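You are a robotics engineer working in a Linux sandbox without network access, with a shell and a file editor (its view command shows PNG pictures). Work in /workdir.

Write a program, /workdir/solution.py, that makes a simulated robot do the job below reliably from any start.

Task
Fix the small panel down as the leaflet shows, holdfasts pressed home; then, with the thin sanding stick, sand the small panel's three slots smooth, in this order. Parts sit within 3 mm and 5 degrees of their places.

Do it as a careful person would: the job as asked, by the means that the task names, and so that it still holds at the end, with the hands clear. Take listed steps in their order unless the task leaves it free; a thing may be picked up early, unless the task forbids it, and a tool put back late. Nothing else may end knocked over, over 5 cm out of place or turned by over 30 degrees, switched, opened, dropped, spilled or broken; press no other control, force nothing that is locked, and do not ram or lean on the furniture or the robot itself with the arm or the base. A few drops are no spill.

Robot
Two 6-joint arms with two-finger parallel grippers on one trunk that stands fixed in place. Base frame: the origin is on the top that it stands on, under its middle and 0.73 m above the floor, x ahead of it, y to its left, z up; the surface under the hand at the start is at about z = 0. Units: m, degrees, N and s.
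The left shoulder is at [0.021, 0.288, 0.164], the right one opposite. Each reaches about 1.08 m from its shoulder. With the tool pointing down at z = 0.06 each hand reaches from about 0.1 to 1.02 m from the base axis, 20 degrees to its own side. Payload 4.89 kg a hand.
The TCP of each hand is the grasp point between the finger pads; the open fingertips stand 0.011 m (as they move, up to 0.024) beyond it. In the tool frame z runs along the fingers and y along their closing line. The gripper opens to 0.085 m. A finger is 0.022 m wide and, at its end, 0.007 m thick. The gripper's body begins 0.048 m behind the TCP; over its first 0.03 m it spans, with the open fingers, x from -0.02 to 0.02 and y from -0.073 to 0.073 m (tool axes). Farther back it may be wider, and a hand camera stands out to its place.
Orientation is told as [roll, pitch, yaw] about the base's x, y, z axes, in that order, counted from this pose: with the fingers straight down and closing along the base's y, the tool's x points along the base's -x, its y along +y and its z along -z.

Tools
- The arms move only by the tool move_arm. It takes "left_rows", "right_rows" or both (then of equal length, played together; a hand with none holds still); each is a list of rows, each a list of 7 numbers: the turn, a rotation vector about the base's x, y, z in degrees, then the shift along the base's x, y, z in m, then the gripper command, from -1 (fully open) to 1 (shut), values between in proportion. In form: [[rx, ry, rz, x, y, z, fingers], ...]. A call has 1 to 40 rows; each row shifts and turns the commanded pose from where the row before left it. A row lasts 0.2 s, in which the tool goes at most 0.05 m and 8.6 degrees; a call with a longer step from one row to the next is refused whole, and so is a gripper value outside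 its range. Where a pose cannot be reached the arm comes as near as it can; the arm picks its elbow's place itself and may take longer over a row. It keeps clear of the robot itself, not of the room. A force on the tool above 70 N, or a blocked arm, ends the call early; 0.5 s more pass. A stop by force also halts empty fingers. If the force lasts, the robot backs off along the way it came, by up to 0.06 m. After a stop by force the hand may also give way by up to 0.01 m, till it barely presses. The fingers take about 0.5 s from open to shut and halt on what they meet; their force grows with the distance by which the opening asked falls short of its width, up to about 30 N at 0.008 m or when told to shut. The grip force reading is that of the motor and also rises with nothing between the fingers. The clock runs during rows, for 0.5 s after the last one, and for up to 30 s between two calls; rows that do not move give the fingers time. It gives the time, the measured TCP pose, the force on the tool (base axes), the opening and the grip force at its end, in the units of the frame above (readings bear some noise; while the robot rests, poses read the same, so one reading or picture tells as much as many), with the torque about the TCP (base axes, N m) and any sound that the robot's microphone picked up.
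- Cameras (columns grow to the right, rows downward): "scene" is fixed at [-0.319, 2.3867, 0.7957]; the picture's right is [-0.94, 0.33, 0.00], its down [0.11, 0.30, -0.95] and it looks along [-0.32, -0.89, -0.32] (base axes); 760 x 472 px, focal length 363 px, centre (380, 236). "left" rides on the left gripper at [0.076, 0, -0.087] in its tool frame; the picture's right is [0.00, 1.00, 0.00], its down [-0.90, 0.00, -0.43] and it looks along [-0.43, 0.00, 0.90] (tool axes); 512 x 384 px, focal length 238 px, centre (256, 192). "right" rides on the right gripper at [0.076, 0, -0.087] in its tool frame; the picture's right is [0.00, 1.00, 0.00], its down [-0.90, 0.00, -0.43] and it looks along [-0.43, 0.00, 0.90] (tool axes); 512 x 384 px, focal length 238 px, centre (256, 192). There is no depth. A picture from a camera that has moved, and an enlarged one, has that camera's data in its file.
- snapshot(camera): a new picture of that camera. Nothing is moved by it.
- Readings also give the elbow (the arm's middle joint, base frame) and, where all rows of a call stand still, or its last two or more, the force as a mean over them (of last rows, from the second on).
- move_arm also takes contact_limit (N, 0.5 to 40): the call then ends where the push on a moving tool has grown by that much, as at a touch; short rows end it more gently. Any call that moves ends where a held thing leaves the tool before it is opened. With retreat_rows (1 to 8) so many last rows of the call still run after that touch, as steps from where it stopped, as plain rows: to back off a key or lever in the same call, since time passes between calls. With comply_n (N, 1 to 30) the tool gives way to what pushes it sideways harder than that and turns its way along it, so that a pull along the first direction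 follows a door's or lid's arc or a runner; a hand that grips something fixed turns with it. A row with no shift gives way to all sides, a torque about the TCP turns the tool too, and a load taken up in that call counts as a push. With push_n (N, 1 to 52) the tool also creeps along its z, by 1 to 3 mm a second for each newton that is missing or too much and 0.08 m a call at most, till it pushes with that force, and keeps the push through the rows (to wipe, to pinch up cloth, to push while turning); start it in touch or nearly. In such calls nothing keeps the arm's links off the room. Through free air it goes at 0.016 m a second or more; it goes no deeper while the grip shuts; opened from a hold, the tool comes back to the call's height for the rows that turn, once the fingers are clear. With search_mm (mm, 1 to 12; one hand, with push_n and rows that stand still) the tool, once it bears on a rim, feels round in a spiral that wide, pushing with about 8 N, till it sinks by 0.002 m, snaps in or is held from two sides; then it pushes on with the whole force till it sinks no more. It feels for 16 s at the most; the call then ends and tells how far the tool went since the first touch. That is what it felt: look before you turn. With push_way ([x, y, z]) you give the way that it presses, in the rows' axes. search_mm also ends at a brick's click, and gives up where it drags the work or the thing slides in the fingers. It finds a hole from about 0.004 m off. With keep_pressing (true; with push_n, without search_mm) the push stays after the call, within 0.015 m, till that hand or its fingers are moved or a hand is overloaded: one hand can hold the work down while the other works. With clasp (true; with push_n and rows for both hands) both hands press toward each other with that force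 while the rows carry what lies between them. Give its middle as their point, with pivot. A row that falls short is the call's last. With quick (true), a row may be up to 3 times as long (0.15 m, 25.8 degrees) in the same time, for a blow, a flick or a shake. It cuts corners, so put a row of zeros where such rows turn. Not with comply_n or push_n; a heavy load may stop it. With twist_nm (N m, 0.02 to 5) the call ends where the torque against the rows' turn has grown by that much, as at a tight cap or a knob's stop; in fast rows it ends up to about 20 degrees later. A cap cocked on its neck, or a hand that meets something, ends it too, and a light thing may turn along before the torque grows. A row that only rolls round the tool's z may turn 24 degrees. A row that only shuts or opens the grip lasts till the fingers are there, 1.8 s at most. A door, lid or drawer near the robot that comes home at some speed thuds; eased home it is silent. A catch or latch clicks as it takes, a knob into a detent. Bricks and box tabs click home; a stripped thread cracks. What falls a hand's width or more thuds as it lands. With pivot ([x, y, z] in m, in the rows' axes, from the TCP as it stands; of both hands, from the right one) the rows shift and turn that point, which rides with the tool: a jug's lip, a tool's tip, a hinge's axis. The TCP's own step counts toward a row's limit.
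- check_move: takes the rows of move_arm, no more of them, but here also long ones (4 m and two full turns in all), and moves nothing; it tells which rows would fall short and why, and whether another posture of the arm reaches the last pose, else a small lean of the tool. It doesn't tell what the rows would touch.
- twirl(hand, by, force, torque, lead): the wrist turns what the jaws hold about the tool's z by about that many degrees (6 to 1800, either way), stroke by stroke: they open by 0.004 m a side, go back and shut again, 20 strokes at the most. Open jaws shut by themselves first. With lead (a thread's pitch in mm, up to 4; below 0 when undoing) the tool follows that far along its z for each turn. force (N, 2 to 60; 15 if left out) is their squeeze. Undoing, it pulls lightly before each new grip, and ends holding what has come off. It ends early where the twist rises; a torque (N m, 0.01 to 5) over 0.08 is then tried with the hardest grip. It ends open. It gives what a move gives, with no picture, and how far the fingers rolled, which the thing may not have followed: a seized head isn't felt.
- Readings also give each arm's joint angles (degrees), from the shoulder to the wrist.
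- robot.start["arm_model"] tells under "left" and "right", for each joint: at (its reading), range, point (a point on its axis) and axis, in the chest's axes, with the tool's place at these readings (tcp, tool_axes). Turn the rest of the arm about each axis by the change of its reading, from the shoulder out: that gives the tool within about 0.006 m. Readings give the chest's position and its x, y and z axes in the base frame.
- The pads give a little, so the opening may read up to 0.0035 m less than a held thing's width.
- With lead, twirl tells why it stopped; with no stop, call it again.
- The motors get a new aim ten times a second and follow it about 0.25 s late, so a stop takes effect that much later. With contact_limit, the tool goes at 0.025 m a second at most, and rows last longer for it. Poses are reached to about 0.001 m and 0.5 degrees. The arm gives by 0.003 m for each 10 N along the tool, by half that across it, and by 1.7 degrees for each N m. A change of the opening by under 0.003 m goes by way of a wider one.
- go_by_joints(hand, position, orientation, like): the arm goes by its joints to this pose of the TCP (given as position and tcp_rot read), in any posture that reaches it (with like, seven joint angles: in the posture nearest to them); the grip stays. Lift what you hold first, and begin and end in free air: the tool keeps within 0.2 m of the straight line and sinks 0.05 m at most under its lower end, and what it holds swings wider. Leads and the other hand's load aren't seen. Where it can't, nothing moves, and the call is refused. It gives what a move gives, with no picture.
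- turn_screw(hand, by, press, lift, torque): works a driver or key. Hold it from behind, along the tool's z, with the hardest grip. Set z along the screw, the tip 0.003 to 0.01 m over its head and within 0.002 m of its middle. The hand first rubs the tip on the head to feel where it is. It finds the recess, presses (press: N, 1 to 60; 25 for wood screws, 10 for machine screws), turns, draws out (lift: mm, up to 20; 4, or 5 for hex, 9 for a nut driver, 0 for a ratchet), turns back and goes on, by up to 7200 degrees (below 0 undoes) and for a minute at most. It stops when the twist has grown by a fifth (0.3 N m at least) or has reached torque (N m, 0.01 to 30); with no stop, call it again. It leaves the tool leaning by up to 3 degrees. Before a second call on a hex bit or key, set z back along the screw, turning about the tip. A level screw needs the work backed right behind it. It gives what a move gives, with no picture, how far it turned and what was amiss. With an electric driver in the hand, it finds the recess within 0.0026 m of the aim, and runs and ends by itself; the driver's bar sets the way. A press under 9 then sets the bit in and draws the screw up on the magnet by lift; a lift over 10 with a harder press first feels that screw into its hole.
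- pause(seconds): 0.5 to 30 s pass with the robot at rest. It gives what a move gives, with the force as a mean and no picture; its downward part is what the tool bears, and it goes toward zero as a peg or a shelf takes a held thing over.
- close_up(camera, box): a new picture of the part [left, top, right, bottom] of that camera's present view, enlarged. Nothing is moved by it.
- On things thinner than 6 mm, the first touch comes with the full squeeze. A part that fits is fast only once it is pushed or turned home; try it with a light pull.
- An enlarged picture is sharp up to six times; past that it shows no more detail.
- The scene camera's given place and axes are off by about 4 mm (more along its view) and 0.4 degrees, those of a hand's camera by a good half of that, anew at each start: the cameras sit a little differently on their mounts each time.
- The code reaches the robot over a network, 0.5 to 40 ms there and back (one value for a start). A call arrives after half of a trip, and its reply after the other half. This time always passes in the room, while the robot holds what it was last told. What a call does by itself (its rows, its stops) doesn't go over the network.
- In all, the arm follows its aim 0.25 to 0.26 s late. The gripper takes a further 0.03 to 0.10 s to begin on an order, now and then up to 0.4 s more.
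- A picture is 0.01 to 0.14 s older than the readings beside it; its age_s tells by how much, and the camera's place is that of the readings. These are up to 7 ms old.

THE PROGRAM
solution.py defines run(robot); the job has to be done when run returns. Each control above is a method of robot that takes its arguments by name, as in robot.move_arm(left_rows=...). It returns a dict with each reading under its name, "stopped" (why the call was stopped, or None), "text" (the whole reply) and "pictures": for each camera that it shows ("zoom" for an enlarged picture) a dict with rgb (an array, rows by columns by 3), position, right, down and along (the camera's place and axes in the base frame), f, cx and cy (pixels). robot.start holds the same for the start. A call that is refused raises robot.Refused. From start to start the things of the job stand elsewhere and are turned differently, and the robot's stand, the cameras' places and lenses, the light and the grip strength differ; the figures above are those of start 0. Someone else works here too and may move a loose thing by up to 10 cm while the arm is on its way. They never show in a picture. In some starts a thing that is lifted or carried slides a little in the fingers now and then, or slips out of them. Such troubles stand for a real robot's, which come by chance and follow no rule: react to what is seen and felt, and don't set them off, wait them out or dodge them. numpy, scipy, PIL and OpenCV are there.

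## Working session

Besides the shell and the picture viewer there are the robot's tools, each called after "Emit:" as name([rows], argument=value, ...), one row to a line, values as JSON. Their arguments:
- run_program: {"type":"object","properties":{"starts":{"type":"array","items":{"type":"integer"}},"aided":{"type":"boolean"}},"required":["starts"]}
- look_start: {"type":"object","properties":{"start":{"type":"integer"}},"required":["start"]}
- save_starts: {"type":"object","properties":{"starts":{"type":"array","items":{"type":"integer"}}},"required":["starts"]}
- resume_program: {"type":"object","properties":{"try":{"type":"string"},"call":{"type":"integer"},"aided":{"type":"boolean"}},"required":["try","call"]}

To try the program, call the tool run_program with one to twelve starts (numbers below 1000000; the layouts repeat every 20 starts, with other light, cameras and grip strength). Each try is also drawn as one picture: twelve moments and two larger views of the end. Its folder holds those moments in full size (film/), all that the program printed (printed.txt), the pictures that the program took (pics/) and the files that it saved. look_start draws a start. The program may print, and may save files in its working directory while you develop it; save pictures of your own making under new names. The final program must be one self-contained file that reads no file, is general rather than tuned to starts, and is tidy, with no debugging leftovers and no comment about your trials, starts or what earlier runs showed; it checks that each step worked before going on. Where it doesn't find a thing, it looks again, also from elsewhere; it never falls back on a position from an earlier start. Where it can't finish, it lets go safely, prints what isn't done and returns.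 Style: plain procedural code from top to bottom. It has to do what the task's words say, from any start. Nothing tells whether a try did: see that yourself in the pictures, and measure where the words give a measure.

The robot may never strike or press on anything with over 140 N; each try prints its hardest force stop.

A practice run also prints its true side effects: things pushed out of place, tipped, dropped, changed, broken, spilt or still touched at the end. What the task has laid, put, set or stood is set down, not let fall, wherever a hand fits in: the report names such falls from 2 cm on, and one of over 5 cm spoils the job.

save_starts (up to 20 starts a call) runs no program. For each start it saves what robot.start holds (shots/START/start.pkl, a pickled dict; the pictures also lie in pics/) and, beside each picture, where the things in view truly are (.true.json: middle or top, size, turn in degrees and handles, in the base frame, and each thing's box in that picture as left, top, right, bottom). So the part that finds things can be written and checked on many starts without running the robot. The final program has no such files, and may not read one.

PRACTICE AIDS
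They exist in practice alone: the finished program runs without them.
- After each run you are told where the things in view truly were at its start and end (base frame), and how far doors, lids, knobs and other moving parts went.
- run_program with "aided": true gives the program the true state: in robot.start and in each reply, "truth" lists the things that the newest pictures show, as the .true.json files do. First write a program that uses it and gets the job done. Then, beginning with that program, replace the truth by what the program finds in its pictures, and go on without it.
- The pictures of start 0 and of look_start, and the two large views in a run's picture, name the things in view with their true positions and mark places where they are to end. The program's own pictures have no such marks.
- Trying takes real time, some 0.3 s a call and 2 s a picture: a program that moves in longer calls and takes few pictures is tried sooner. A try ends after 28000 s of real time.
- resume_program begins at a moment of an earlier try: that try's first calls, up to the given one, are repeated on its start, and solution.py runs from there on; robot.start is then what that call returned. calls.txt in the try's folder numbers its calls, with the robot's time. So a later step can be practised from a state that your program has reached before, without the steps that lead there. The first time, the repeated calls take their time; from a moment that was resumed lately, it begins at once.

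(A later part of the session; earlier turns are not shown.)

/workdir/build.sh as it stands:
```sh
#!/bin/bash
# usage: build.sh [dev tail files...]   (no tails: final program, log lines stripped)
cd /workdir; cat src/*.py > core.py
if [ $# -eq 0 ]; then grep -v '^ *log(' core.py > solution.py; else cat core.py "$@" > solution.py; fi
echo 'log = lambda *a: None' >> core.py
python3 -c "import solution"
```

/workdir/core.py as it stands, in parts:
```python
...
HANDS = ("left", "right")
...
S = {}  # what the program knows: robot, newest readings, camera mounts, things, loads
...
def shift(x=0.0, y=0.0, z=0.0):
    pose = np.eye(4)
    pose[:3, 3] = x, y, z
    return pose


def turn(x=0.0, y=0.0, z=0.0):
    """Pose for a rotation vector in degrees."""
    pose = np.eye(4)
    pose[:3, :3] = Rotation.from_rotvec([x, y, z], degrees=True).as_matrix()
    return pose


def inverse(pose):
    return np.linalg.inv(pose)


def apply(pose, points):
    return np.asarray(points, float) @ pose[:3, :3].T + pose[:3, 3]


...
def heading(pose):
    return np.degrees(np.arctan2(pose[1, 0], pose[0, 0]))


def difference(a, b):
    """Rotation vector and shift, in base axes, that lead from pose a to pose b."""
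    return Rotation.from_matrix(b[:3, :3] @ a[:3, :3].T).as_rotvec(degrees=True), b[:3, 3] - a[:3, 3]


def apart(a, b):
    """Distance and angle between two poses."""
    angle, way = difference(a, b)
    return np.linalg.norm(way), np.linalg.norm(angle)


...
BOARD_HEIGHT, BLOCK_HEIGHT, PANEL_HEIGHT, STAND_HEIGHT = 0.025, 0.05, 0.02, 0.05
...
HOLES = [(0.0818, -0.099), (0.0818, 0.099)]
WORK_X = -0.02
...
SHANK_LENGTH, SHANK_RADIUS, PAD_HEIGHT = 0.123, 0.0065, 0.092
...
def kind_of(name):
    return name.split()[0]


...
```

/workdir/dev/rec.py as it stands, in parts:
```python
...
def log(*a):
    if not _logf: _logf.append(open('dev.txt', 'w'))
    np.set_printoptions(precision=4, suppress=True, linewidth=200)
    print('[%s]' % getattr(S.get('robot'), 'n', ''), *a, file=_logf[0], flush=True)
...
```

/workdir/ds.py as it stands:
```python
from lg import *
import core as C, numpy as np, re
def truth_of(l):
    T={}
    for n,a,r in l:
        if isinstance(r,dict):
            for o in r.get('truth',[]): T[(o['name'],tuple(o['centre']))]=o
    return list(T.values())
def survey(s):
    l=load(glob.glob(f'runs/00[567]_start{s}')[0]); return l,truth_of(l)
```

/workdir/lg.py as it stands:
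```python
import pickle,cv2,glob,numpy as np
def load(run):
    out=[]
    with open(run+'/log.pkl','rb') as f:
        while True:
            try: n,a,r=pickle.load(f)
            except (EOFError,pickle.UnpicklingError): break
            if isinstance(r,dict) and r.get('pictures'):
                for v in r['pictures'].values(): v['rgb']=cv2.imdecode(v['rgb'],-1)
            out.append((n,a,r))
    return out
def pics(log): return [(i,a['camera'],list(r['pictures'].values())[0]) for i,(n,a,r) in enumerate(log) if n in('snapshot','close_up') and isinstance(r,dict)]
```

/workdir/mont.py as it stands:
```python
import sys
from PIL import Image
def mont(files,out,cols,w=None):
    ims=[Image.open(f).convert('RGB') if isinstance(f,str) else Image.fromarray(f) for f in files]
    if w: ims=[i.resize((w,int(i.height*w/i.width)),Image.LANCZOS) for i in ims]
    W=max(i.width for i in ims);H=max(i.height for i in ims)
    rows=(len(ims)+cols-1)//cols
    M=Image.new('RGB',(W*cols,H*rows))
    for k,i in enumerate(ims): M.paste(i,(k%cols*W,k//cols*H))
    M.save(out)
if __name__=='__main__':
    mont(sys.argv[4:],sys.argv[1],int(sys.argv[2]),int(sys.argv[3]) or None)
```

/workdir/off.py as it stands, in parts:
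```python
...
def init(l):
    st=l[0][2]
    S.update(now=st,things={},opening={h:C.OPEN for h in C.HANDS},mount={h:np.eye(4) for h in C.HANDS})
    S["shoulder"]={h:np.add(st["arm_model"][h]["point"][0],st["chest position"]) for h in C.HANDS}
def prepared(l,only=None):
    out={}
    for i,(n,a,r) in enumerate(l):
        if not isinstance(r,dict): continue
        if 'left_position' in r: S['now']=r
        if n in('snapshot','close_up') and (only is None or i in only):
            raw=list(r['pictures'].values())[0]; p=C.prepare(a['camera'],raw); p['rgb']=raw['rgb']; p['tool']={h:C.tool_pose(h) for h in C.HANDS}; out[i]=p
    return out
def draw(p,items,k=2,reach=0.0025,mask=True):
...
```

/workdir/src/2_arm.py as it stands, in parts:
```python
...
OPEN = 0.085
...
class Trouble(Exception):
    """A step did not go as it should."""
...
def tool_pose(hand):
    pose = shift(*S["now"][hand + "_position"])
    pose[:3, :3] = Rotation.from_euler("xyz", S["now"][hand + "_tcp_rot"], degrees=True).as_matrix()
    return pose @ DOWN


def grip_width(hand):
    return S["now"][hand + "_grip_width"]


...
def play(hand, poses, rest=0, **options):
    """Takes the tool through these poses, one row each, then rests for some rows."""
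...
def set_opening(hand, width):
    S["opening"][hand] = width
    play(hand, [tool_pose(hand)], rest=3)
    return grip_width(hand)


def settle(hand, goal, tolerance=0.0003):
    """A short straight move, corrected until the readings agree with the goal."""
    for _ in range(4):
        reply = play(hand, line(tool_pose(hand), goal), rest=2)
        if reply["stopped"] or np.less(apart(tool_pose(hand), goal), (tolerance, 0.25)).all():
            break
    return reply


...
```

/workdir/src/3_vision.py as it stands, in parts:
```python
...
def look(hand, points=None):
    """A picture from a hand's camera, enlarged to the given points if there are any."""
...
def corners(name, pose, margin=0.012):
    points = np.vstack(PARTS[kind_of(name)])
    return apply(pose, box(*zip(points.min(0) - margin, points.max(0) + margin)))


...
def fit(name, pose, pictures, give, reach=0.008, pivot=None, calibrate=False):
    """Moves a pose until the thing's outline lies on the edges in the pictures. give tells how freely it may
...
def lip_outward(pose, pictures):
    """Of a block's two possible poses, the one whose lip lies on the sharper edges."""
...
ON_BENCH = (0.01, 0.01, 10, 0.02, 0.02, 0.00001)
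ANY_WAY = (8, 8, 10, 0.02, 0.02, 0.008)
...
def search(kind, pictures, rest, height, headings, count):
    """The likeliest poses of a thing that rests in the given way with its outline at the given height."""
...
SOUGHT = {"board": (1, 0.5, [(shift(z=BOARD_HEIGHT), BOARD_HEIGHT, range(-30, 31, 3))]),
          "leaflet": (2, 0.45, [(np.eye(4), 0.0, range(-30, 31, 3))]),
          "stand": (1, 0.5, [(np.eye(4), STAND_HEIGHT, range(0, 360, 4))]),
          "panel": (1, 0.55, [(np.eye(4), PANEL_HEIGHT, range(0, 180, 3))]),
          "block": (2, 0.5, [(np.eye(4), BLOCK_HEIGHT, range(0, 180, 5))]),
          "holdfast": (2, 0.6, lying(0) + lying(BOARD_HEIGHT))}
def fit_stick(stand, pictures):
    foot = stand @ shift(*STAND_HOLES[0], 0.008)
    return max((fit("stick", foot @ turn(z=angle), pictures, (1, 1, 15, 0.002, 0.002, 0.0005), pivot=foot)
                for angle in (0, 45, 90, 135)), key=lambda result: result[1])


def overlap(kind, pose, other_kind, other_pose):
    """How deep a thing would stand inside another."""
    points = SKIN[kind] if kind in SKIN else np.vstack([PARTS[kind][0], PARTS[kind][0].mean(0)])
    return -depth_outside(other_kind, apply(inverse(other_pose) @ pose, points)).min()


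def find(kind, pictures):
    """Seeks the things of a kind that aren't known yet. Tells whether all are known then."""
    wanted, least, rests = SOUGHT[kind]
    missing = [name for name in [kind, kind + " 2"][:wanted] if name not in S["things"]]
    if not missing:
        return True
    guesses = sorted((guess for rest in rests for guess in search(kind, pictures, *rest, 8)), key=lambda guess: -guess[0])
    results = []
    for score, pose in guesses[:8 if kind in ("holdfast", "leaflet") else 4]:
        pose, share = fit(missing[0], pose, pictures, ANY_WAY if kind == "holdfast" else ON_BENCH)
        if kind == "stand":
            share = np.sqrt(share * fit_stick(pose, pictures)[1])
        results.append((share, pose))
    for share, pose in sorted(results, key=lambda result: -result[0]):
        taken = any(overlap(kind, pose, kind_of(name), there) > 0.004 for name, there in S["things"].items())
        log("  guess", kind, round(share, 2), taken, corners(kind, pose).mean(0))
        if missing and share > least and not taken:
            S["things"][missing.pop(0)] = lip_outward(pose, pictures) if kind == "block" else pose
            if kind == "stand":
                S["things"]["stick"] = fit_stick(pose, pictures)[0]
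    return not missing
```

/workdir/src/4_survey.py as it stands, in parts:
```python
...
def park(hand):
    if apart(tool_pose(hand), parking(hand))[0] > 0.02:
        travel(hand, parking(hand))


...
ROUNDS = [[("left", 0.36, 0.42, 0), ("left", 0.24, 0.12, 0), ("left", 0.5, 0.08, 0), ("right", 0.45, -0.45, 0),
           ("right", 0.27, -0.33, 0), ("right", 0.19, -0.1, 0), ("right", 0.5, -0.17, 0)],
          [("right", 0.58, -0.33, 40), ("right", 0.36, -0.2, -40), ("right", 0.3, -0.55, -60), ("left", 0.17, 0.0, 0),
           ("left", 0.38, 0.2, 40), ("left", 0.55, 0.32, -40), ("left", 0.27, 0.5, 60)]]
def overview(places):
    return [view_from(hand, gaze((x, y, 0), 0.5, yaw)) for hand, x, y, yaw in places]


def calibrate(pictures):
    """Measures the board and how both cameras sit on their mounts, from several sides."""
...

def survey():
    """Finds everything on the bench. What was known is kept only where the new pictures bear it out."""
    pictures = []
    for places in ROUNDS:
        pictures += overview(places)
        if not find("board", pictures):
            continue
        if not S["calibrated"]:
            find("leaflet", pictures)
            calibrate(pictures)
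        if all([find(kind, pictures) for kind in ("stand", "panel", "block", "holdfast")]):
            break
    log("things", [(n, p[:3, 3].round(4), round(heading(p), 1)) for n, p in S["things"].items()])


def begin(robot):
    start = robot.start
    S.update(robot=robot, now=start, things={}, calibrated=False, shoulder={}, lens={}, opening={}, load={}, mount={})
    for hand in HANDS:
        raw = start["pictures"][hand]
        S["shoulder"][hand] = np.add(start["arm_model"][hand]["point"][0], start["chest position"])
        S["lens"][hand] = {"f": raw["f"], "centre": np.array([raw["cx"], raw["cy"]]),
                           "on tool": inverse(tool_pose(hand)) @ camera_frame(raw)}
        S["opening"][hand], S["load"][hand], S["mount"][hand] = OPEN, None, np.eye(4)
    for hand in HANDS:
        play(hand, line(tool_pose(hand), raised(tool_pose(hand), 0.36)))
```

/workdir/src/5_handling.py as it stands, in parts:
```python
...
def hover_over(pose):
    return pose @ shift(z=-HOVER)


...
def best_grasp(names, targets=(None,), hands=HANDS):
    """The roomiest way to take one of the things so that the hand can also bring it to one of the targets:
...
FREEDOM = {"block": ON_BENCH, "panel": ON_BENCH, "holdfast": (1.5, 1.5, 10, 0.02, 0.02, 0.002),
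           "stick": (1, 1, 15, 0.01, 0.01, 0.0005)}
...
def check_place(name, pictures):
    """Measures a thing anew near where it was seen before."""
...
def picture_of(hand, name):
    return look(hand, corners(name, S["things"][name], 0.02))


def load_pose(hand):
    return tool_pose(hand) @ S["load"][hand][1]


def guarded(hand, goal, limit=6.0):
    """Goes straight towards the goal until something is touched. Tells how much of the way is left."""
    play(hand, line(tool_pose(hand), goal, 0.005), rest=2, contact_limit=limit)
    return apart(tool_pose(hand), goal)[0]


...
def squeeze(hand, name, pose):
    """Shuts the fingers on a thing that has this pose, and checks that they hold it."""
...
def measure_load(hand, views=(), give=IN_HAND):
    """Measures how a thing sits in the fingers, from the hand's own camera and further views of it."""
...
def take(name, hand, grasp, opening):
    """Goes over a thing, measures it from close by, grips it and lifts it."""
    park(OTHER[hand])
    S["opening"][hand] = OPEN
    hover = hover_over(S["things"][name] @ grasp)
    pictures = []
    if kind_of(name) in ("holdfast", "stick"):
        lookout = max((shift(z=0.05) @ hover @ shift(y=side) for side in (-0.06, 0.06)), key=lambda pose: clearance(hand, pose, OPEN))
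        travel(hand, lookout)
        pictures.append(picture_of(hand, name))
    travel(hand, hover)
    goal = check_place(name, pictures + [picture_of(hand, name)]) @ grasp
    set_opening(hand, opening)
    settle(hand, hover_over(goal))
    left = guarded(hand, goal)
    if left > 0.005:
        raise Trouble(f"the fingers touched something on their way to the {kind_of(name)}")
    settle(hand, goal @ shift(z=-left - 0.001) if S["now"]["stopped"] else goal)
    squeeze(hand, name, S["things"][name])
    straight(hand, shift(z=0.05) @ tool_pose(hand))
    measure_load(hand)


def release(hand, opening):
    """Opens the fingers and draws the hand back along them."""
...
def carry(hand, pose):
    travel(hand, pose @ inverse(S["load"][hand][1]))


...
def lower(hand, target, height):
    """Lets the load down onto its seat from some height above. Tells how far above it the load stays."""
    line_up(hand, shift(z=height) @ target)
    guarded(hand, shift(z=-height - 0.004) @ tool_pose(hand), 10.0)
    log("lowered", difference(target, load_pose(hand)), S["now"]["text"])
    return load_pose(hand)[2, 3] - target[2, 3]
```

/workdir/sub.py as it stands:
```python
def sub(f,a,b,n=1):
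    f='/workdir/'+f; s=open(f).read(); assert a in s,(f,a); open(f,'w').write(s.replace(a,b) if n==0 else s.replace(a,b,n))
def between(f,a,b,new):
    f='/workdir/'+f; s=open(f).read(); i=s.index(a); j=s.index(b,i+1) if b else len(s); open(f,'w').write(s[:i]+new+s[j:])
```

View /workdir/v/a.png

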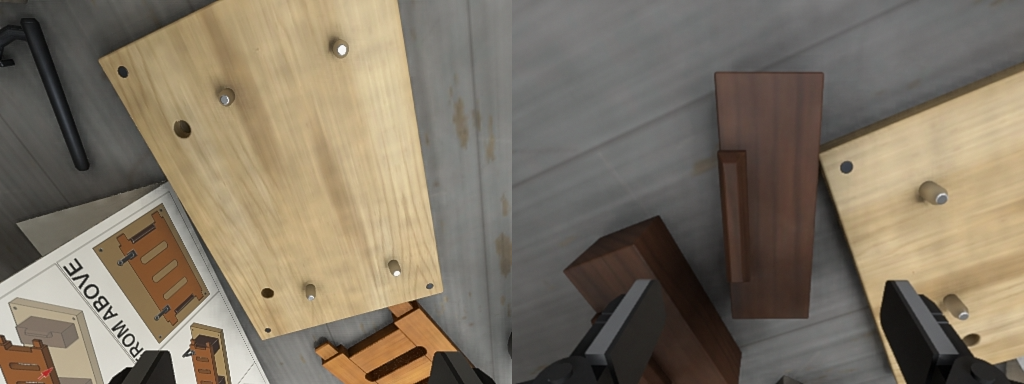

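```bash
cd /workdir && python3 - <<'EOF'
from sub import *
sub('src/2_arm.py','def settle(hand, goal, tolerance=0.0003):','def settle(hand, goal, tolerance=0.0005):')
between('src/3_vision.py','def find(kind',None,'''def taken(kind, pose, depth):
    return any(overlap(kind, pose, kind_of(name), there) > depth for name, there in S["things"].items())


def find(kind, pictures):
    """Seeks the things of a kind that aren't known yet. Tells whether all are known then."""
    wanted, least, rests = SOUGHT[kind]
    missing = [name for name in [kind, kind + " 2"][:wanted] if name not in S["things"]]
    if not missing:
        return True
    guesses = sorted((guess for rest in rests for guess in search(kind, pictures, *rest, 14)), key=lambda guess: -guess[0])
    guesses = [pose for score, pose in guesses if not taken(kind, pose, 0.018)]
    results = []
    for pose in guesses[:8 if kind in ("holdfast", "leaflet") else 4]:
        pose, share = fit(missing[0], pose, pictures, ANY_WAY if kind == "holdfast" else ON_BENCH)
        if kind == "stand":
            share = np.sqrt(share * fit_stick(pose, pictures)[1])
        results.append((share, pose))
    for share, pose in sorted(results, key=lambda result: -result[0]):
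        log("  guess", kind, round(share, 2), taken(kind, pose, 0.004), corners(kind, pose).mean(0))
        if missing and share > least and not taken(kind, pose, 0.004):
            S["things"][missing.pop(0)] = lip_outward(pose, pictures) if kind == "block" else pose
            if kind == "stand":
                S["things"]["stick"] = fit_stick(pose, pictures)[0]
    return not missing
''')
between('src/4_survey.py','def survey','def begin','''def confirm(pictures):
    """Forgets the loose things that the pictures no longer show in their places."""
    for name in [name for name in S["things"] if kind_of(name) in ("stand", "panel", "block", "holdfast")]:
        if name not in S["placed"]:
            pose, share = fit(name, S["things"][name], pictures, ANY_WAY if kind_of(name) == "holdfast" else ON_BENCH)
            log("confirm", name, round(share, 2))
            S["things"][name] = pose
            if share < SOUGHT[kind_of(name)][1] + 0.05:
                del S["things"][name]


def survey():
    """Finds everything on the bench."""
    pictures = []
    for places in ROUNDS:
        pictures += overview(places)
        if not find("board", pictures):
            continue
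        if not S["calibrated"]:
            find("leaflet", pictures)
            calibrate(pictures)
        confirm(pictures)
        if all([find(kind, pictures) for kind in ("stand", "panel", "block", "holdfast")]):
            log("things", [(n, p[:3, 3].round(4), round(heading(p), 1)) for n, p in S["things"].items()])
            return
    missing = [kind for kind, (count, _, _) in SOUGHT.items()
               if kind != "leaflet" and sum(kind_of(name) == kind for name in S["things"]) < count]
    raise Trouble("not found: " + ", ".join(missing))


''')
sub('src/4_survey.py','things={}, calibrated=False,','things={}, placed=set(), calibrated=False,')
sub('src/5_handling.py','''    squeeze(hand, name, S["things"][name])
''','''    if fit(name, S["things"][name], [look(hand)], FREEDOM[kind_of(name)], 0.004)[1] < 0.35:
        raise Trouble(f"the {kind_of(name)} is not between the fingers")
    squeeze(hand, name, S["things"][name])
''')
sub('src/5_handling.py','''    if fit(name, S["things"][name], [look(hand)]''','''    log("before closing", fit(name, S["things"][name], [look(hand)], FREEDOM[kind_of(name)], 0.004)[1])
    if fit(name, S["things"][name], [look(hand)]''')
EOF
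cat > src/6_job.py <<'EOF'


# ---------------------------------------------------------------- the job

def loose(kind):
    return [name for name in S["things"] if kind_of(name) == kind and name not in S["placed"]]


def seats(kind):
    """The poses in which a part may be put on the board."""
    board = S["things"]["board"]
    if kind == "block":
        poses = [board @ shift(WORK_X) @ turn(z=angle) @ shift(y=0.11) for angle in (0, 180)]
    elif kind == "panel":
        poses = [board @ shift(WORK_X, 0, BLOCK_HEIGHT) @ turn(z=angle) for angle in (0, 180)]
    else:
        poses = [board @ shift(x, y, BLOCK_HEIGHT + PANEL_HEIGHT - PAD_HEIGHT) for x, y in HOLES]
    return [pose for pose in poses if all(apart(pose, S["things"][name])[0] > 0.02 for name in S["placed"])]


def set_part(kind):
    """Puts a block on its pins, or the panel on the blocks."""
    choice = best_grasp(loose(kind), seats(kind))
    if not choice:
        raise Trouble(f"there is no way to grip the {kind}")
    name, hand, grasp, opening, target = choice
    take(name, hand, grasp, opening)
    carry(hand, shift(z=0.045) @ target)
    measure_load(hand)
    lower(hand, target, 0.028)
    r = play(hand, [tool_pose(hand)], rest=6, push_n=15, push_way=[0, 0, -1]); log(r['text'], difference(target, load_pose(hand)))
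    release(hand, opening)
    S["things"][name] = target
    set_opening(hand, OPEN)
    check_place(name, [picture_of(hand, name)])
    S["placed"].add(name)


def recover():
    """Frees both hands and takes them up."""
    for hand in HANDS:
        S["load"][hand] = None
        if tool_pose(hand)[2, 3] < 0.2:
            set_opening(hand, min(grip_width(hand) + 0.01, OPEN))
            guarded(hand, hover_over(tool_pose(hand)), 15.0)
        set_opening(hand, OPEN)


def persist(step, *arguments):
    """Does a step; where it goes wrong, looks anew and tries again."""
    for attempt in range(4):
        try:
            if attempt:
                recover()
                survey()
            step(*arguments)
            return True
        except Trouble as why:
            print("Trouble:", why)
            log("TROUBLE", why)
    return False
EOF
cat > dev/keep.py <<'EOF'

import pickle
def keep(tag):
    pickle.dump({k: v for k, v in S.items() if k not in ('robot', 'now')}, open(tag + '.pkl', 'wb')); log('KEPT', tag)
EOF
cat > dev/t2.py <<'EOF'

def run(robot):
    begin(robot); survey(); keep('survey')
    for kind in ('block', 'block', 'panel'):
        if not persist(set_part, kind): break
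    for h in HANDS: park(h)
    keep('panel')
EOF
./build.sh dev/keep.py dev/t2.py dev/rec.py
```

```text
(no output)
```

Emit:
run_program(starts=[0])

```text
start 0: the program ran to its end; ended at 291 s after 173 calls; force stops 0; side effects: none; picture: runs/009_start0/film.png
truly, at the start (base frame, m): bearer block middle [0.234, -0.114, 0.032], turned -112.0 degrees; bearer block middle [0.297, -0.23, 0.032], turned -91.0 degrees; small panel middle [0.271, 0.441, 0.01], turned -68.0 degrees; holdfast middle [0.539, -0.067, 0.009], turned 161.0 degrees; holdfast middle [0.324, -0.32, 0.009], turned -99.0 degrees; thin sanding stick middle [0.482, -0.165, 0.108], turned -132.0 degrees; leaflet middle [0.576, 0.24, 0.133], turned -95.0 degrees; tool stand middle [0.515, -0.233, 0.025], turned -55.0 degrees; leaflet middle [0.644, -0.725, 0.133], turned -90.0 degrees
truly, at the end (base frame, m): bearer block middle [0.315, 0.206, 0.057], turned 90.0 degrees; bearer block middle [0.315, -0.012, 0.057], turned -90.0 degrees; small panel middle [0.316, 0.096, 0.085], turned -90.0 degrees; holdfast middle [0.539, -0.067, 0.009], turned 161.0 degrees; holdfast middle [0.324, -0.32, 0.009], turned -99.0 degrees; thin sanding stick middle [0.482, -0.165, 0.108], turned -132.0 degrees; leaflet middle [0.576, 0.24, 0.133], turned -95.0 degrees
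Trouble: the right hand was stopped: stopped in row 7 (right hand): the held thing left the tool; the commanded pose is now the measured one
```

```bash
cd /workdir && grep -v guess runs/009_start0/dev.txt | awk -F'[][]' '$2>58 || $2==""' | grep -v "^.[0-9]*.  *\(left\|right\) [0-9]* {} .*w [0-9.]* *$" | cut -c1-260 | head -120
```

```text
[61] before closing 0.808695652173913
[65] in hand block 0.89 (array([0.0884, 0.6246, 0.2353]), array([ 0.0007,  0.0019, -0.0008]))
[66] travel right [0.3165 0.2097 0.118 ] margin 0.03 rows 32 top 0.13 ends 0.0484838712012278 0.04999999885982632
[68] in hand block 0.89 (array([ 0.69  , -0.2435,  0.0752]), array([ 0.002 ,  0.0028, -0.0003]))
[71]     right 9 {'contact_limit': 10.0} [0.3149 0.2068 0.0726] F [ 1.5 -3.8  2.8] w 0.0561  
[71] lowered (array([-0.0435, -0.0567,  0.0536]), array([ 0.0002, -0.0007, -0.0007])) clock: 127.6
left_grip_width: 0.085
left_finger_force: 0.2
right_grip_width: 0.0561
right_finger_force: 29.9
chest axes: [[1.0, 0.0, 0.0], [0.0, 1.0, 0.0], [0.0, 0.0, 1.0]]
[72]     right 7 {'push_n': 15, 'push_way': [0, 0, -1]} [0.315  0.2066 0.0722] F [ 0.6 -7.  11.4] w 0.0561  
[72] clock: 129.6
left_grip_width: 0.085
left_finger_force: 0.1
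right_grip_width: 0.0561
right_finger_force: 30.2
chest axes: [[1.0, 0.0, 0.0001], [0.0, 1.0, 0.0001], [-0.0001, -0.0001, 1.0]] (array([ 0.2565, -0.0569,  0.0487]), array([ 0.0003, -0.0006, -0.0011]))
[76] check block 0.93 (array([ 0.0002,  0.0012, -0.0048]), array([ 0.0003, -0.0005,  0.    ]))
[76] grasp ('block 2', 'right', array([ 0.,  0., -1.]), array([0.   , 0.   , 0.047]), 0.074) 0.019050858987921748
[77] travel right [ 0.2982 -0.2301  0.137 ] margin 0.03 rows 30 top 0.1547867117156674 ends 0.08211205680193288 0.08665085272157454
[79] check block 2 0.93 (array([-0.0001, -0.0016, -0.2844]), array([-0.0005,  0.002 ,  0.    ]))
[82]     right 21 {'contact_limit': 6.0} [ 0.2981 -0.2278  0.0475] F [-0.3  1.  -1. ] w 0.0744  
[87] before closing 0.9292035398230089
[91] in hand block 2 0.89 (array([-0.0128,  0.8157,  0.0673]), array([-0.0012,  0.0018, -0.0009]))
[92] travel right [ 0.3165 -0.0148  0.1176] margin 0.03 rows 7 top 0.11757749609105256 ends 0.07790858307928618 0.04999999885982632
[94] in hand block 2 0.89 (array([-0.5781, -0.3789,  0.0103]), array([ 0.0001, -0.0007,  0.0005]))
[97]     right 9 {'contact_limit': 10.0} [ 0.3166 -0.0137  0.0874] F [-0.5  3.2 -2.3] w 0.0559 stopped in row 5 (right hand): the force on the tool changed by as much as was asked; the commanded pose now lies on the row's line, as far along as the tool got 
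[97] lowered (array([ 0.2006,  0.031 , -0.0642]), array([-0.0001,  0.001 ,  0.0153])) clock: 166.2
left_grip_width: 0.085
left_finger_force: 0.1
right_grip_width: 0.0559
right_finger_force: 29.5
chest axes: [[1.0, 0.0, 0.0], [0.0, 1.0, 0.0], [0.0, 0.0, 1.0]]
stopped in row 5 (right hand): the force on the tool changed by as much as was asked; the commanded pose now lies on the row's line, as far along as the tool got
[98]     right 7 {'push_n': 15, 'push_way': [0, 0, -1]} [ 0.3163 -0.0131  0.072 ] F [-2.7  6.8  1. ] w 0.0559  
[98] clock: 168.2
left_grip_width: 0.085
left_finger_force: 0.1
right_grip_width: 0.0559
right_finger_force: 30.0
chest axes: [[1.0, 0.0, 0.0], [0.0, 1.0, 0.0], [0.0, 0.0, 1.0]] (array([ 0.5005, -0.1689,  0.0378]), array([-0.0003,  0.0019, -0.    ]))
[102] check block 2 0.93 (array([-0.0004, -0.0009, -0.0753]), array([-0.0001,  0.0017,  0.    ]))
[102] grasp ('panel', 'right', array([ 0., -0., -1.]), array([ 0.    , -0.033 ,  0.0251]), 0.054) 0.016460948818430562
[103] travel right [0.2843 0.4115 0.1151] margin 0.03 rows 30 top 0.15821280392085782 ends 0.09199819556406717 0.04714626167786996
[105] check panel 0.84 (array([ 0.0026,  0.0035, -0.0997]), array([0.0011, 0.0002, 0.    ]))
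[108]     right 21 {'contact_limit': 6.0} [0.286  0.4115 0.0247] F [-0.2  0.2 -0.4] w 0.0544  
[110] before closing 0.7586206896551724
[113]     right 7 {} [0.2855 0.4114 0.0743] F [-0.6 -0.3  0.1] w 0.0 stopped in row 7 (right hand): the held thing left the tool; the commanded pose is now the measured one 
[113] TROUBLE the right hand was stopped: stopped in row 7 (right hand): the held thing left the tool; the commanded pose is now the measured one
[116]     right 21 {'contact_limit': 15.0} [0.2855 0.4115 0.1639] F [ 0.2  0.2 -0.2] w 0.0101  
[118] travel right [ 0.398  -0.48    0.4001] margin 0.03 rows 34 top 0.40009695139143586 ends 0.04000026202691736 0.10185227000999957
[120] travel left [0.418  0.42   0.4001] margin 0.03 rows 2 top 0.40009695139143586 ends 0.10185227000999951 0.1018522700099996
[123] travel left [0.298  0.12   0.4001] margin 0.03 rows 10 top 0.4003696951391436 ends 0.10185227000999957 0.10185227000999962
[126] travel left [0.558  0.08   0.4001] margin 0.03 rows 8 top 0.40009695139143586 ends 0.10185227000999957 0.09109666991331666
[129] travel left [0.398  0.48   0.4001] margin 0.03 rows 13 top 0.40009695139143586 ends 0.09109875753301155 0.10185227000999954
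[131] travel right [ 0.508  -0.45    0.4001] margin 0.03 rows 4 top 0.40009695139143586 ends 0.10185227000999957 0.10185227000999962
[134] travel right [ 0.328  -0.33    0.4001] margin 0.03 rows 7 top 0.40009695139143586 ends 0.10185227000999954 0.1018522700099996
[137] travel right [ 0.248  -0.1     0.4001] margin 0.03 rows 7 top 0.40009695139143586 ends 0.10185227000999957 0.10185227000999954
[140] travel right [ 0.558  -0.17    0.4001] margin 0.03 rows 10 top 0.4001896951391436 ends 0.10185227000999962 0.09109666991331666
[142] confirm stand 0.79
[142] confirm holdfast 0.93
[142] confirm holdfast 2 0.91
[142] things [('board', array([0.3362, 0.0974, 0.025 ]), np.float64(-0.0)), ('leaflet', array([0.5768, 0.2404, 0.    ]), np.float64(-4.9)), ('leaflet 2', array([ 0.6461, -0.7277,  0.    ]), np.float64(0.1)), ('stand', array([ 0.5149, -0.2322, -0.    ]), np.flo
[142] grasp ('panel', 'right', array([ 0., -0., -1.]), array([-0.    , -0.033 ,  0.0251]), 0.054) 0.017363823435947896
[143] travel right [0.2841 0.4161 0.1151] margin 0.03 rows 21 top 0.3867183109411888 ends 0.08923329659737611 0.030094789852715763
[145] check panel 0.87 (array([-0.0014, -0.0026, -0.1544]), array([0.0004, 0.0003, 0.    ]))
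[151]     right 20 {'contact_limit': 6.0} [0.2842 0.4159 0.0248] F [0.3 0.3 0.4] w 0.0546  
[156] before closing 0.7438423645320197
[160] in hand panel 0.7 (array([ 0.0837, -0.3365,  0.1752]), array([-0.0013,  0.001 ,  0.0017]))
[161] travel right [0.3157 0.0625 0.144 ] margin 0.005 rows 13 top 0.14403026764063598 ends 0.020204118989076904 0.052991229935824544
[163] in hand panel 0.79 (array([-1.0821,  0.7521, -0.4088]), array([-0.0004,  0.0001, -0.0013]))
[166]     right 9 {'contact_limit': 10.0} [0.3159 0.0625 0.1011] F [ 0.   1.7 -3.2] w 0.0441 stopped in row 8 (right hand): the force on the tool changed by as much as was asked; the commanded pose now lies on the row's line, as far along as the tool got 
[166] lowered (array([ 0.1802,  0.0105, -0.0348]), array([-0.    ,  0.0006,  0.0016])) clock: 278.6
left_grip_width: 0.085
left_finger_force: 0.0
right_grip_width: 0.0441
right_finger_force: 30.1
chest axes: [[1.0, 0.0, 0.0], [0.0, 1.0, 0.0], [0.0, 0.0, 1.0]]
stopped in row 8 (right hand): the force on the tool changed by as much as was asked; the commanded pose now lies on the row's line, as far along as the tool got
[167]     right 7 {'push_n': 15, 'push_way': [0, 0, -1]} [0.3159 0.0625 0.101 ] F [-2.8 -1.9  9.4] w 0.0441  
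[167] clock: 280.6
left_grip_width: 0.085
left_finger_force: 0.1
right_grip_width: 0.0441
right_finger_force: 29.9
chest axes: [[1.0, 0.0, 0.0001], [0.0, 1.0, 0.0], [-0.0001, 0.0, 1.0]] (array([ 0.0809, -0.0903, -0.0353]), array([0.    , 0.0006, 0.0014]))
[171] check panel 0.81 (array([-0.0016, -0.0029,  0.1639]), array([0.0001, 0.0005, 0.    ]))
[172] travel right [ 0.398  -0.48    0.4001] margin 0.03 rows 17 top 0.40009695139143586 ends 0.10185227000999954 0.10185227000999957
[173] KEPT panel
```

```bash
cd /workdir && cat > t7.py <<'EOF'
from off import *
from mont import mont
run='runs/009_start0'
l=load(run); init(l); K=pickle.load(open(run+'/panel.pkl','rb')); S['mount']=K['mount']; T=K['things']
print([difference for difference in [C.difference(np.eye(4),S['mount'][h]) for h in C.HANDS]])
P=prepared(l,[68,76,102,163,171,65])
ims=[]
S['things']={}
ims.append(draw(P[68],[],1)); ims.append(draw(P[163],[],1))
ims=[cv2.resize(i,None,fx=1.5,fy=1.5) for i in ims]
ims.append(draw(P[76],[('block',T['block'])],1.5,mask=False)); ims.append(draw(P[171],[('panel',T['panel'])],1.5,mask=False))
mont(ims,'v/a.png',2)
EOF
OMP_NUM_THREADS=1 python3 t7.py
```

```text
[(array([ 0.0995,  0.202 , -0.1934]), array([-0.0018,  0.0008, -0.0016])), (array([ 0.113 , -0.096 , -0.1126]), array([0.0018, 0.    , 0.    ]))]
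```

View /workdir/v/a.png

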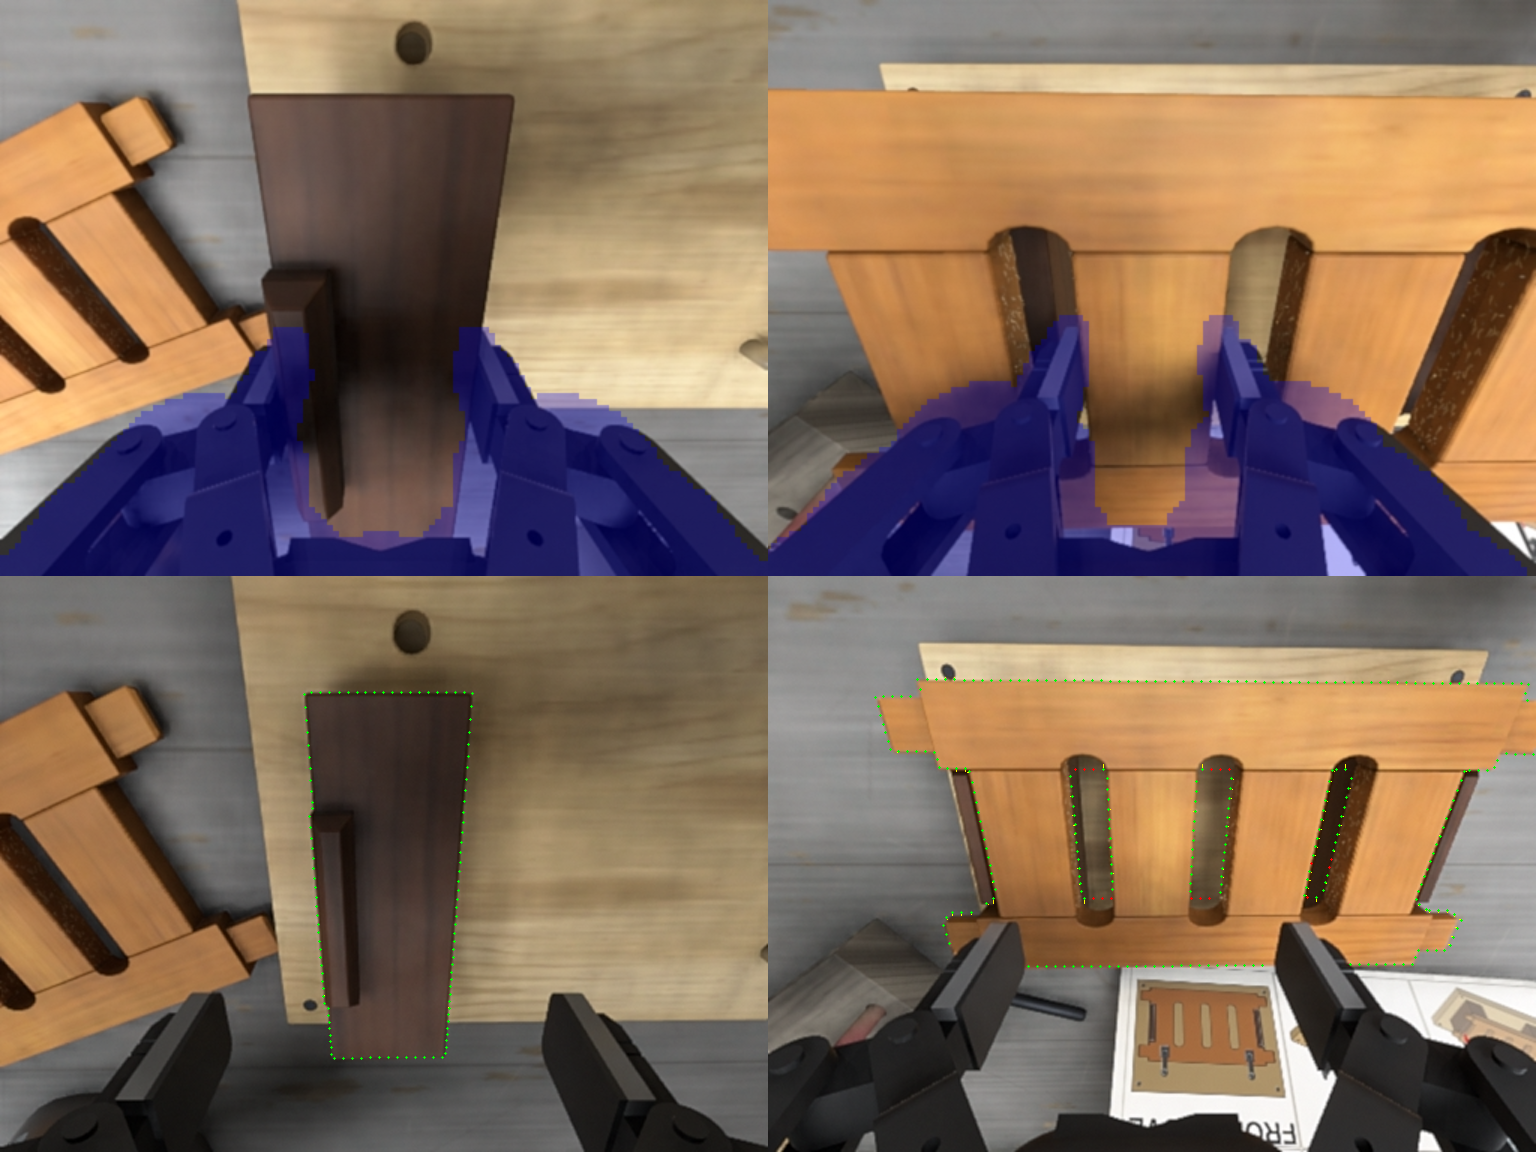

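```bash
cd /workdir && cat > t7.py <<'EOF'
from off import *
run='runs/009_start0'
l=load(run); init(l); K=pickle.load(open(run+'/panel.pkl','rb')); S['mount']=K['mount']; T=K['things']
P=prepared(l)
for i,p in P.items():
    h=p['hand']; t=p['given']@C.inverse(K['lens'][h]['on tool']); a,d=C.difference(p['tool'][h],t)
    print(i,h,a.round(2),(d*1000).round(1),list(l[i][2]['pictures'].values())[0].get('age_s'))
print(l[71][2].keys()); print(l[113][2]['text'], [ (k,v) for k,v in l[113][2].items() if 'sound' in k])
print(l[68][2].keys(), list(l[68][2]['pictures'].values())[0].keys())
EOF
OMP_NUM_THREADS=1 python3 t7.py
```

```text
7 left [ 0.04 -0.05 -0.  ] [-0.2  0.  -0.3] 0.028
10 left [-0.03  0.05 -0.05] [ 0.2 -0.1 -0.1] 0.047
13 left [-0.01  0.01 -0.01] [0.2 0.1 0.1] 0.041
18 right [-0.    0.01 -0.05] [0.  0.6 0. ] 0.05
21 right [-0.01 -0.05 -0.02] [-0.1  0.3 -0.2] 0.023
24 right [ 0.03 -0.06 -0.  ] [0.1 0.5 0.1] 0.04
27 right [-0.05  0.03 -0.04] [0.2 0.3 0. ] 0.035
30 right [ 0.06 -0.06  0.02] [-0.5  2.  -0.5] 0.026
33 right [-0.02 -0.04  0.03] [0.2 0.3 0.1] 0.039
36 right [-0.1   0.01  0.02] [ 1.8 -0.1 -0.4] 0.038
41 left [-0.02 -0.07  0.05] [0.7 0.4 0. ] 0.038
44 left [-0.04  0.04 -0.04] [-0.1  0.2 -0. ] 0.018
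47 left [-0.04 -0.02 -0.03] [ 0.  -0.7 -0.3] 0.034
52 right [ 0.01 -0.05 -0.02] [-0.3  0.7 -0.1] 0.044
61 right [-0.04 -0.   -0.01] [-0.8  0.7 -0.2] 0.029
62 right [-0.05  0.   -0.01] [-0.8  0.7 -0.2] 0.036
65 right [-0.03 -0.04  0.02] [-0.1  0.5 -0.1] 0.051
68 right [-0.06 -0.08 -0.03] [ 2.2  2.1 -0.3] 0.04
76 right [-0.01 -0.05 -0.03] [ 2.3  2.2 -0.4] 0.046
79 right [-0.04  0.   -0.04] [ 0.2  0.3 -0.4] 0.049
87 right [-0.05 -0.03  0.05] [ 0.4  0.5 -0.4] 0.037
88 right [-0.05 -0.04  0.05] [ 0.3  0.5 -0.4] 0.048
91 right [-0.05  0.02 -0.05] [ 0.   0.2 -0.2] 0.052
94 right [-0.06  0.04 -0.05] [-0.3 -0.1 -0.3] 0.029
102 right [-0.03  0.01 -0.03] [-0.1 -0.  -0.3] 0.033
105 right [-0.01 -0.12 -0.01] [ 1.6  2.3 -0.3] 0.04
110 right [-0.   -0.13 -0.03] [ 1.9  2.7 -0.3] 0.024
111 right [ 0.   -0.13 -0.03] [ 1.9  2.7 -0.3] 0.048
122 left [ 0.03 -0.04  0.01] [-0.3  0.  -0. ] 0.024
125 left [ 0.02 -0.05  0.02] [0.1 0.2 0.2] 0.03
128 left [0.01 0.   0.  ] [-0.   0.   0.1] 0.034
133 right [-0.03 -0.07 -0.04] [ 0.1  0.  -0.3] 0.037
136 right [-0.02 -0.04  0.02] [ 0.2  0.3 -0.1] 0.023
139 right [ 0.01  0.02 -0.04] [-0.1  0.3  0.2] 0.04
142 right [-0.06 -0.04 -0.03] [ 0.2  0.4 -0.2] 0.022
145 right [-0.02 -0.01 -0.01] [ 0.5 -0.5 -0.3] 0.041
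156 right [-0.01  0.03  0.05] [ 0.7 -0.1 -0.1] 0.045
157 right [-0.01  0.03  0.04] [ 0.7 -0.1 -0.2] 0.046
160 right [-0.01  0.01  0.02] [0.8 0.2 0. ] 0.044
163 right [ 0.01 -0.06 -0.04] [-0.2  0.1 -0.1] 0.036
171 right [ 0.   -0.04  0.03] [ 0.1  0.2 -0.3] 0.046
dict_keys(['stopped', 'text', 'clock', 'left_position', 'left_tcp_rot', 'left_contact_force', 'left_mean force', 'left_wrist_torque', 'left_grip_width', 'left_finger_force', 'left_joint angles', 'left_elbow', 'right_position', 'right_tcp_rot', 'right_contact_force', 'right_mean force', 'right_wrist_torque', 'right_grip_width', 'right_finger_force', 'right_joint angles', 'right_elbow', "right joints allow a turn about the tool's z of", 'chest position', 'chest axes', 'pictures'])
clock: 195.1
left_position: [0.3986, 0.4803, 0.3987]
left_tcp_rot: [0.1, 10.7, -0.3]
left_contact_force: [0.4, -1.3, -0.5]
left_mean force: [-0.08, -0.05, -0.02]
left_wrist_torque: [0.02, -0.02, 0.0]
left_grip_width: 0.085
left_finger_force: 0.1
left_joint angles: [-29.0, -16.1, 0.0, 94.3, 68.9, 95.3, -28.9]
left_elbow: [-0.0402, 0.3572, 0.5725]
right_position: [0.2855, 0.4114, 0.0743]
right_tcp_rot: [0.0, 0.4, -158.4]
right_contact_force: [-0.6, -0.3, 0.1]
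right_mean force: [-0.27, -0.21, 0.21]
right_wrist_torque: [0.01, 0.0, 0.02]
right_grip_width: 0.0
right_finger_force: 21.3
right_joint angles: [66.0, 58.9, 0.0, 41.1, 100.3, 90.3, -135.7]
right_elbow: [0.2032, -0.0861, 0.384]
right joints allow a turn about the tool's z of: [310.0, -40.0]
chest position: [-0.0001, 0.0001, 0.164]
chest axes: [[1.0, 0.0, 0.0], [0.0, 1.0, 0.0], [0.0, 0.0, 1.0]]
stopped in row 7 (right hand): the held thing left the tool; the commanded pose is now the measured one []
dict_keys(['stopped', 'text', 'taken', 'pictures']) dict_keys(['position', 'right', 'down', 'along', 'f', 'cx', 'cy', 'age_s', 'rgb'])
```

```bash
cd /workdir && cat > t7.py <<'EOF'
from off import *
for run in ['runs/009_start0','runs/005_start1','runs/006_start2','runs/006_start3']:
  l=load(run); init(l)
  P=prepared(l)
  for h in C.HANDS:
    A=[];b=[];rot=[]
    for i,p in P.items():
        if p['hand']!=h: continue
        t=p['tool'][h]; A.append(np.hstack([t[:3,:3],np.eye(3)])); b.append(p['given'][:3,3]-t[:3,3]-t[:3,:3]@C.CAMERA_AT)
        m=C.inverse(t)@p['given']
        if run[-1]=='0': print(i,h,round(C.heading(t@C.DOWN)),((m[:3,3]-C.CAMERA_AT)*1000).round(1),C.Rotation.from_matrix(m[:3,:3]).as_rotvec(degrees=True).round(2), l[i][2]['taken'])
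    x,*_=np.linalg.lstsq(np.vstack(A),np.concatenate(b),rcond=None); print(run,h,(x*1000).round(2),'rms',np.std(np.vstack(A)@x-np.concatenate(b))*1000)
EOF
OMP_NUM_THREADS=1 python3 t7.py
```

```text
7 left 0 [-0.6 -0.5  0.7] [-20.06 -20.07  88.4 ] 
10 left 0 [-1.  -0.4  0.3] [-19.93 -20.05  88.46] 
13 left 0 [-1.  -0.3  0.1] [-19.97 -20.06  88.42] Traceback (most recent call last):
  File "/workdir/t7.py", line 11, in <module>
    if run[-1]=='0': print(i,h,round(C.heading(t@C.DOWN)),((m[:3,3]-C.CAMERA_AT)*1000).round(1),C.Rotation.from_matrix(m[:3,:3]).as_rotvec(degrees=True).round(2), l[i][2]['taken'])
                                                                                                                                                                   ~~~~~~~^^^^^^^^^
KeyError: 'taken'
```

```bash
cd /workdir && sed -i "s/l\[i\]\[2\]\['taken'\]/l[i][2].get('taken')/" t7.py; OMP_NUM_THREADS=1 python3 t7.py
```

```text
7 left 0 [-0.6 -0.5  0.7] [-20.06 -20.07  88.4 ] 
10 left 0 [-1.  -0.4  0.3] [-19.93 -20.05  88.46] 
13 left 0 [-1.  -0.3  0.1] [-19.97 -20.06  88.42] 
41 left -70 [-0.6  0.2  0.3] [-20.08 -20.03  88.38] None
44 left 0 [-0.8 -0.1  0.3] [-19.93 -20.05  88.46] None
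47 left 70 [-0.2 -0.6  0.5] [-19.93 -20.07  88.42] None
122 left 0 [-0.5 -0.5  0.4] [-20.04 -20.06  88.39] 
125 left 0 [-0.8 -0.3  0.1] [-20.04 -20.08  88.38] 
128 left 0 [-0.8 -0.4  0.2] [-19.99 -20.05  88.4 ] 
runs/009_start0 left [-0.32 -0.1   0.09  0.41 -0.24 -0.3 ] rms 0.1503943004799564
18 right 0 [-1.3  1.7 -0. ] [-20.   -20.04  88.45] 
21 right 0 [-1.2  1.4  0.3] [-20.04 -20.08  88.42] 
24 right 0 [-1.3  1.5 -0. ] [-20.08 -20.06  88.4 ] 
27 right 0 [-1.6  1.5 -0.1] [-19.94 -20.06  88.45] 
30 right -70 [0.7 1.2 0.1] [-20.05 -19.95  88.42] None
33 right 0 [-1.4  1.4 -0.2] [-20.02 -20.08  88.38] None
36 right 70 [-1.9 -0.6  0.4] [-19.92 -19.97  88.39] None
52 right -22 [-0.7  1.6  0.2] [-20.06 -20.05  88.42] None
61 right -22 [-0.3  1.6  0.2] [-19.99 -20.08  88.41] 
62 right -22 [-0.3  1.6  0.2] [-19.99 -20.09  88.4 ] 
65 right -22 [-0.9  1.5  0.2] [-20.04 -20.08  88.37] 
68 right 180 [ 0.7 -1.   0.2] [-19.98 -19.94  88.46] 
76 right 180 [ 0.9 -1.1  0.2] [-19.98 -20.    88.45] None
79 right -1 [-1.5  1.5  0.4] [-19.97 -20.07  88.44] None
87 right -1 [-1.6  1.6  0.5] [-20.01 -20.09  88.34] 
88 right -1 [-1.5  1.6  0.5] [-20.01 -20.09  88.34] 
91 right -1 [-1.4  1.4  0.2] [-19.95 -20.07  88.45] 
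94 right 0 [-1.1  1.2  0.2] [-19.92 -20.06  88.44] 
102 right 0 [-1.2  1.2  0.2] [-19.97 -20.07  88.43] None
105 right -158 [ 0.9 -0.5  0.1] [-19.97 -19.92  88.44] 
110 right -158 [ 1.3 -0.8  0.1] [-19.95 -19.91  88.46] 
111 right -158 [ 1.3 -0.8  0.1] [-19.95 -19.91  88.46] 
133 right 0 [-1.3  1.2  0.4] [-20.04 -20.12  88.43] 
136 right 0 [-1.4  1.5  0.1] [-20.02 -20.08  88.37] 
139 right 0 [-1.2  1.4 -0.2] [-20.   -20.01  88.45] 
142 right 0 [-1.5  1.6  0.2] [-19.99 -20.11  88.42] 
145 right 22 [-1.6  0.5  0.3] [-19.99 -20.06  88.41] 
156 right 22 [-2.   0.7  0. ] [-20.   -20.    88.36] 
157 right 22 [-2.   0.7  0.1] [-19.99 -20.    88.36] 
160 right 22 [-2.1  1.  -0. ] [-19.99 -20.02  88.38] 
163 right 0 [-1.   1.2  0.1] [-20.06 -20.08  88.43] 
171 right 0 [-1.3  1.2  0.3] [-20.04 -20.06  88.37] 
runs/009_start0 right [-0.28  0.06 -0.07  1.04  1.3  -0.3 ] rms 0.17927435116236648
runs/005_start1 left [  2.65   0.01 -15.4    0.17   0.35 -15.93] rms 0.14478412955988015
runs/005_start1 right [-4.33 -0.04 20.85 -1.27  0.98 21.09] rms 0.11026622016556539
runs/006_start2 left [ 0.32  0.06 -2.7   0.41  0.41 -3.12] rms 0.1356091047230647
runs/006_start2 right [-0.27 -0.1  -0.45 -1.12  1.32 -0.63] rms 0.176330473040262
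runs/006_start3 left [-1.    0.11  3.05 -0.08  0.32  2.85] rms 0.1695180259611999
runs/006_start3 right [  5.19   0.07 -27.92  -1.15   0.34 -28.57] rms 0.15319032550782463
```

```bash
cd /workdir && cat > t7.py <<'EOF'
from off import *
X=[];Y=[]
for s in range(0,20,1):
  P,T=survey(s); th,m=pickle.load(open(f'v/things{s}.pkl','rb'))
  b={h:np.mean([p['given'][:3,3]-C.apply(p['tool'][h],C.CAMERA_AT) for p in P if p['hand']==h],0)*1000 for h in C.HANDS}
  e={}
  for n,p in th.items():
    k=C.kind_of(n)
    if k in('block','panel'):
      c=C.corners(n,p).mean(0); o=min(T,key=lambda o:np.linalg.norm(c-o['centre'])); e.setdefault(k,[]).append((c-o['centre'])[:2]*1000)
  e={k:np.mean(v,0) for k,v in e.items()}
  print(s,b['left'].round(1),e['panel'].round(1),b['right'].round(1),e['block'].round(1),(th['board'][:2,3]*1000).round(1))
  for i in (0,1): X+= [b['left'][i],b['right'][i]]; Y+=[e['panel'][i],e['block'][i]]
print(np.polyfit(X,Y,1),np.corrcoef(X,Y)[0,1])
EOF
OMP_NUM_THREADS=1 python3 t7.py
```

```text
0 [ 0.7 -0.3 -0.4] [1.2 1. ] [ 1.2  1.2 -0.3] [1.2 0.9] [336.2  97.6]
1 [ 0.4  0.4 -0.3] [-1.5  1.2] [-1.   1.  -0.2] [-0.5  0.7] [334.5  97.7]
2 [ 0.6  0.5 -0.4] [0.  0.8] [-0.8  1.2 -0.2] [-0.9  0.6] [334.7  97.5]
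3 [ 0.2  0.4 -0.3] [-0.5  1.8] [-1.   0.4 -0.2] [-0.3  0.4] [335.2  97.5]
4 [ 0.1 -0.5 -0.2] [-0.2  0.4] [ 1.6 -0.2 -0.2] [ 1.  -0.3] [336.   -3.3]
5 [-0.2  0.  -0.3] [-0.2  1. ] [-0.1 -1.2 -0. ] [-0.6 -0.8] [334.7  96.9]
6 [ 0.6  0.  -0.4] [-0.1  2.5] [ 0.   1.4 -0.1] [-0.1  0.7] [335.2  -1.7]
7 [ 0.2 -0.5 -0.4] [0.4 1.3] [ 1.6 -0.2 -0.3] [ 0.6 -0. ] [335.4  97.1]
8 [ 0.6 -0.3 -0.3] [0.6 1.7] [ 1.4  1.  -0.2] [0.2 1.1] [335.9  98.2]
9 [ 0.4  0.4 -0.4] [-0.5  1. ] [-1.   0.7 -0.3] [-0.8  0.2] [334.7  -2.8]
10 [ 0.7  0.2 -0.5] [-0.8  1.7] [-0.3  1.2 -0.2] [-0.6  0.8] [334.6  97.9]
11 [ 0.   0.6 -0.2] [-0.1  0.9] [-1.3 -0.4 -0.2] [-0.9 -1.6] [ 334.4 -103.2]
12 [ 0.5 -0.3 -0.4] [0.6 0.9] [ 1.3  1.1 -0.3] [1.4 0.1] [336.2  -3. ]
13 [ 0.4 -0.5 -0.5] [ 0.3 -0.1] [ 1.6  0.7 -0.2] [ 0.8 -0.9] [335.8 -53.8]
14 [ 0.5 -0.3 -0.4] [0.7 0.4] [ 1.3  0.6 -0.2] [0.6 0.4] [335.8  97.1]
15 [ 0.2  0.6 -0.3] [-1.1  1.3] [-1.8 -0.1 -0.3] [-1.   0.1] [334.5  97.5]
16 [ 0.2 -0.4 -0.2] [-0.1  0.7] [ 1.4 -0.3 -0.3] [ 0.1 -0.8] [285.3  47.1]
17 [ 0.5  0.3 -0.3] [-0.4  0.4] [-0.6  1.1 -0.3] [-0.1 -0.2] [334.6  97.1]
18 [ 0.3  0.3 -0.3] [-0.1  1.7] [-1.2  0.2 -0.2] [-0.4 -0.1] [334.8  97.5]
19 [-0.2 -0.  -0.3] [-1.2  0.3] [-0.  -1.2 -0.1] [-1.3 -0.6] [334.3  -3.6]
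[0.4551 0.1115] 0.41042673940052943
```

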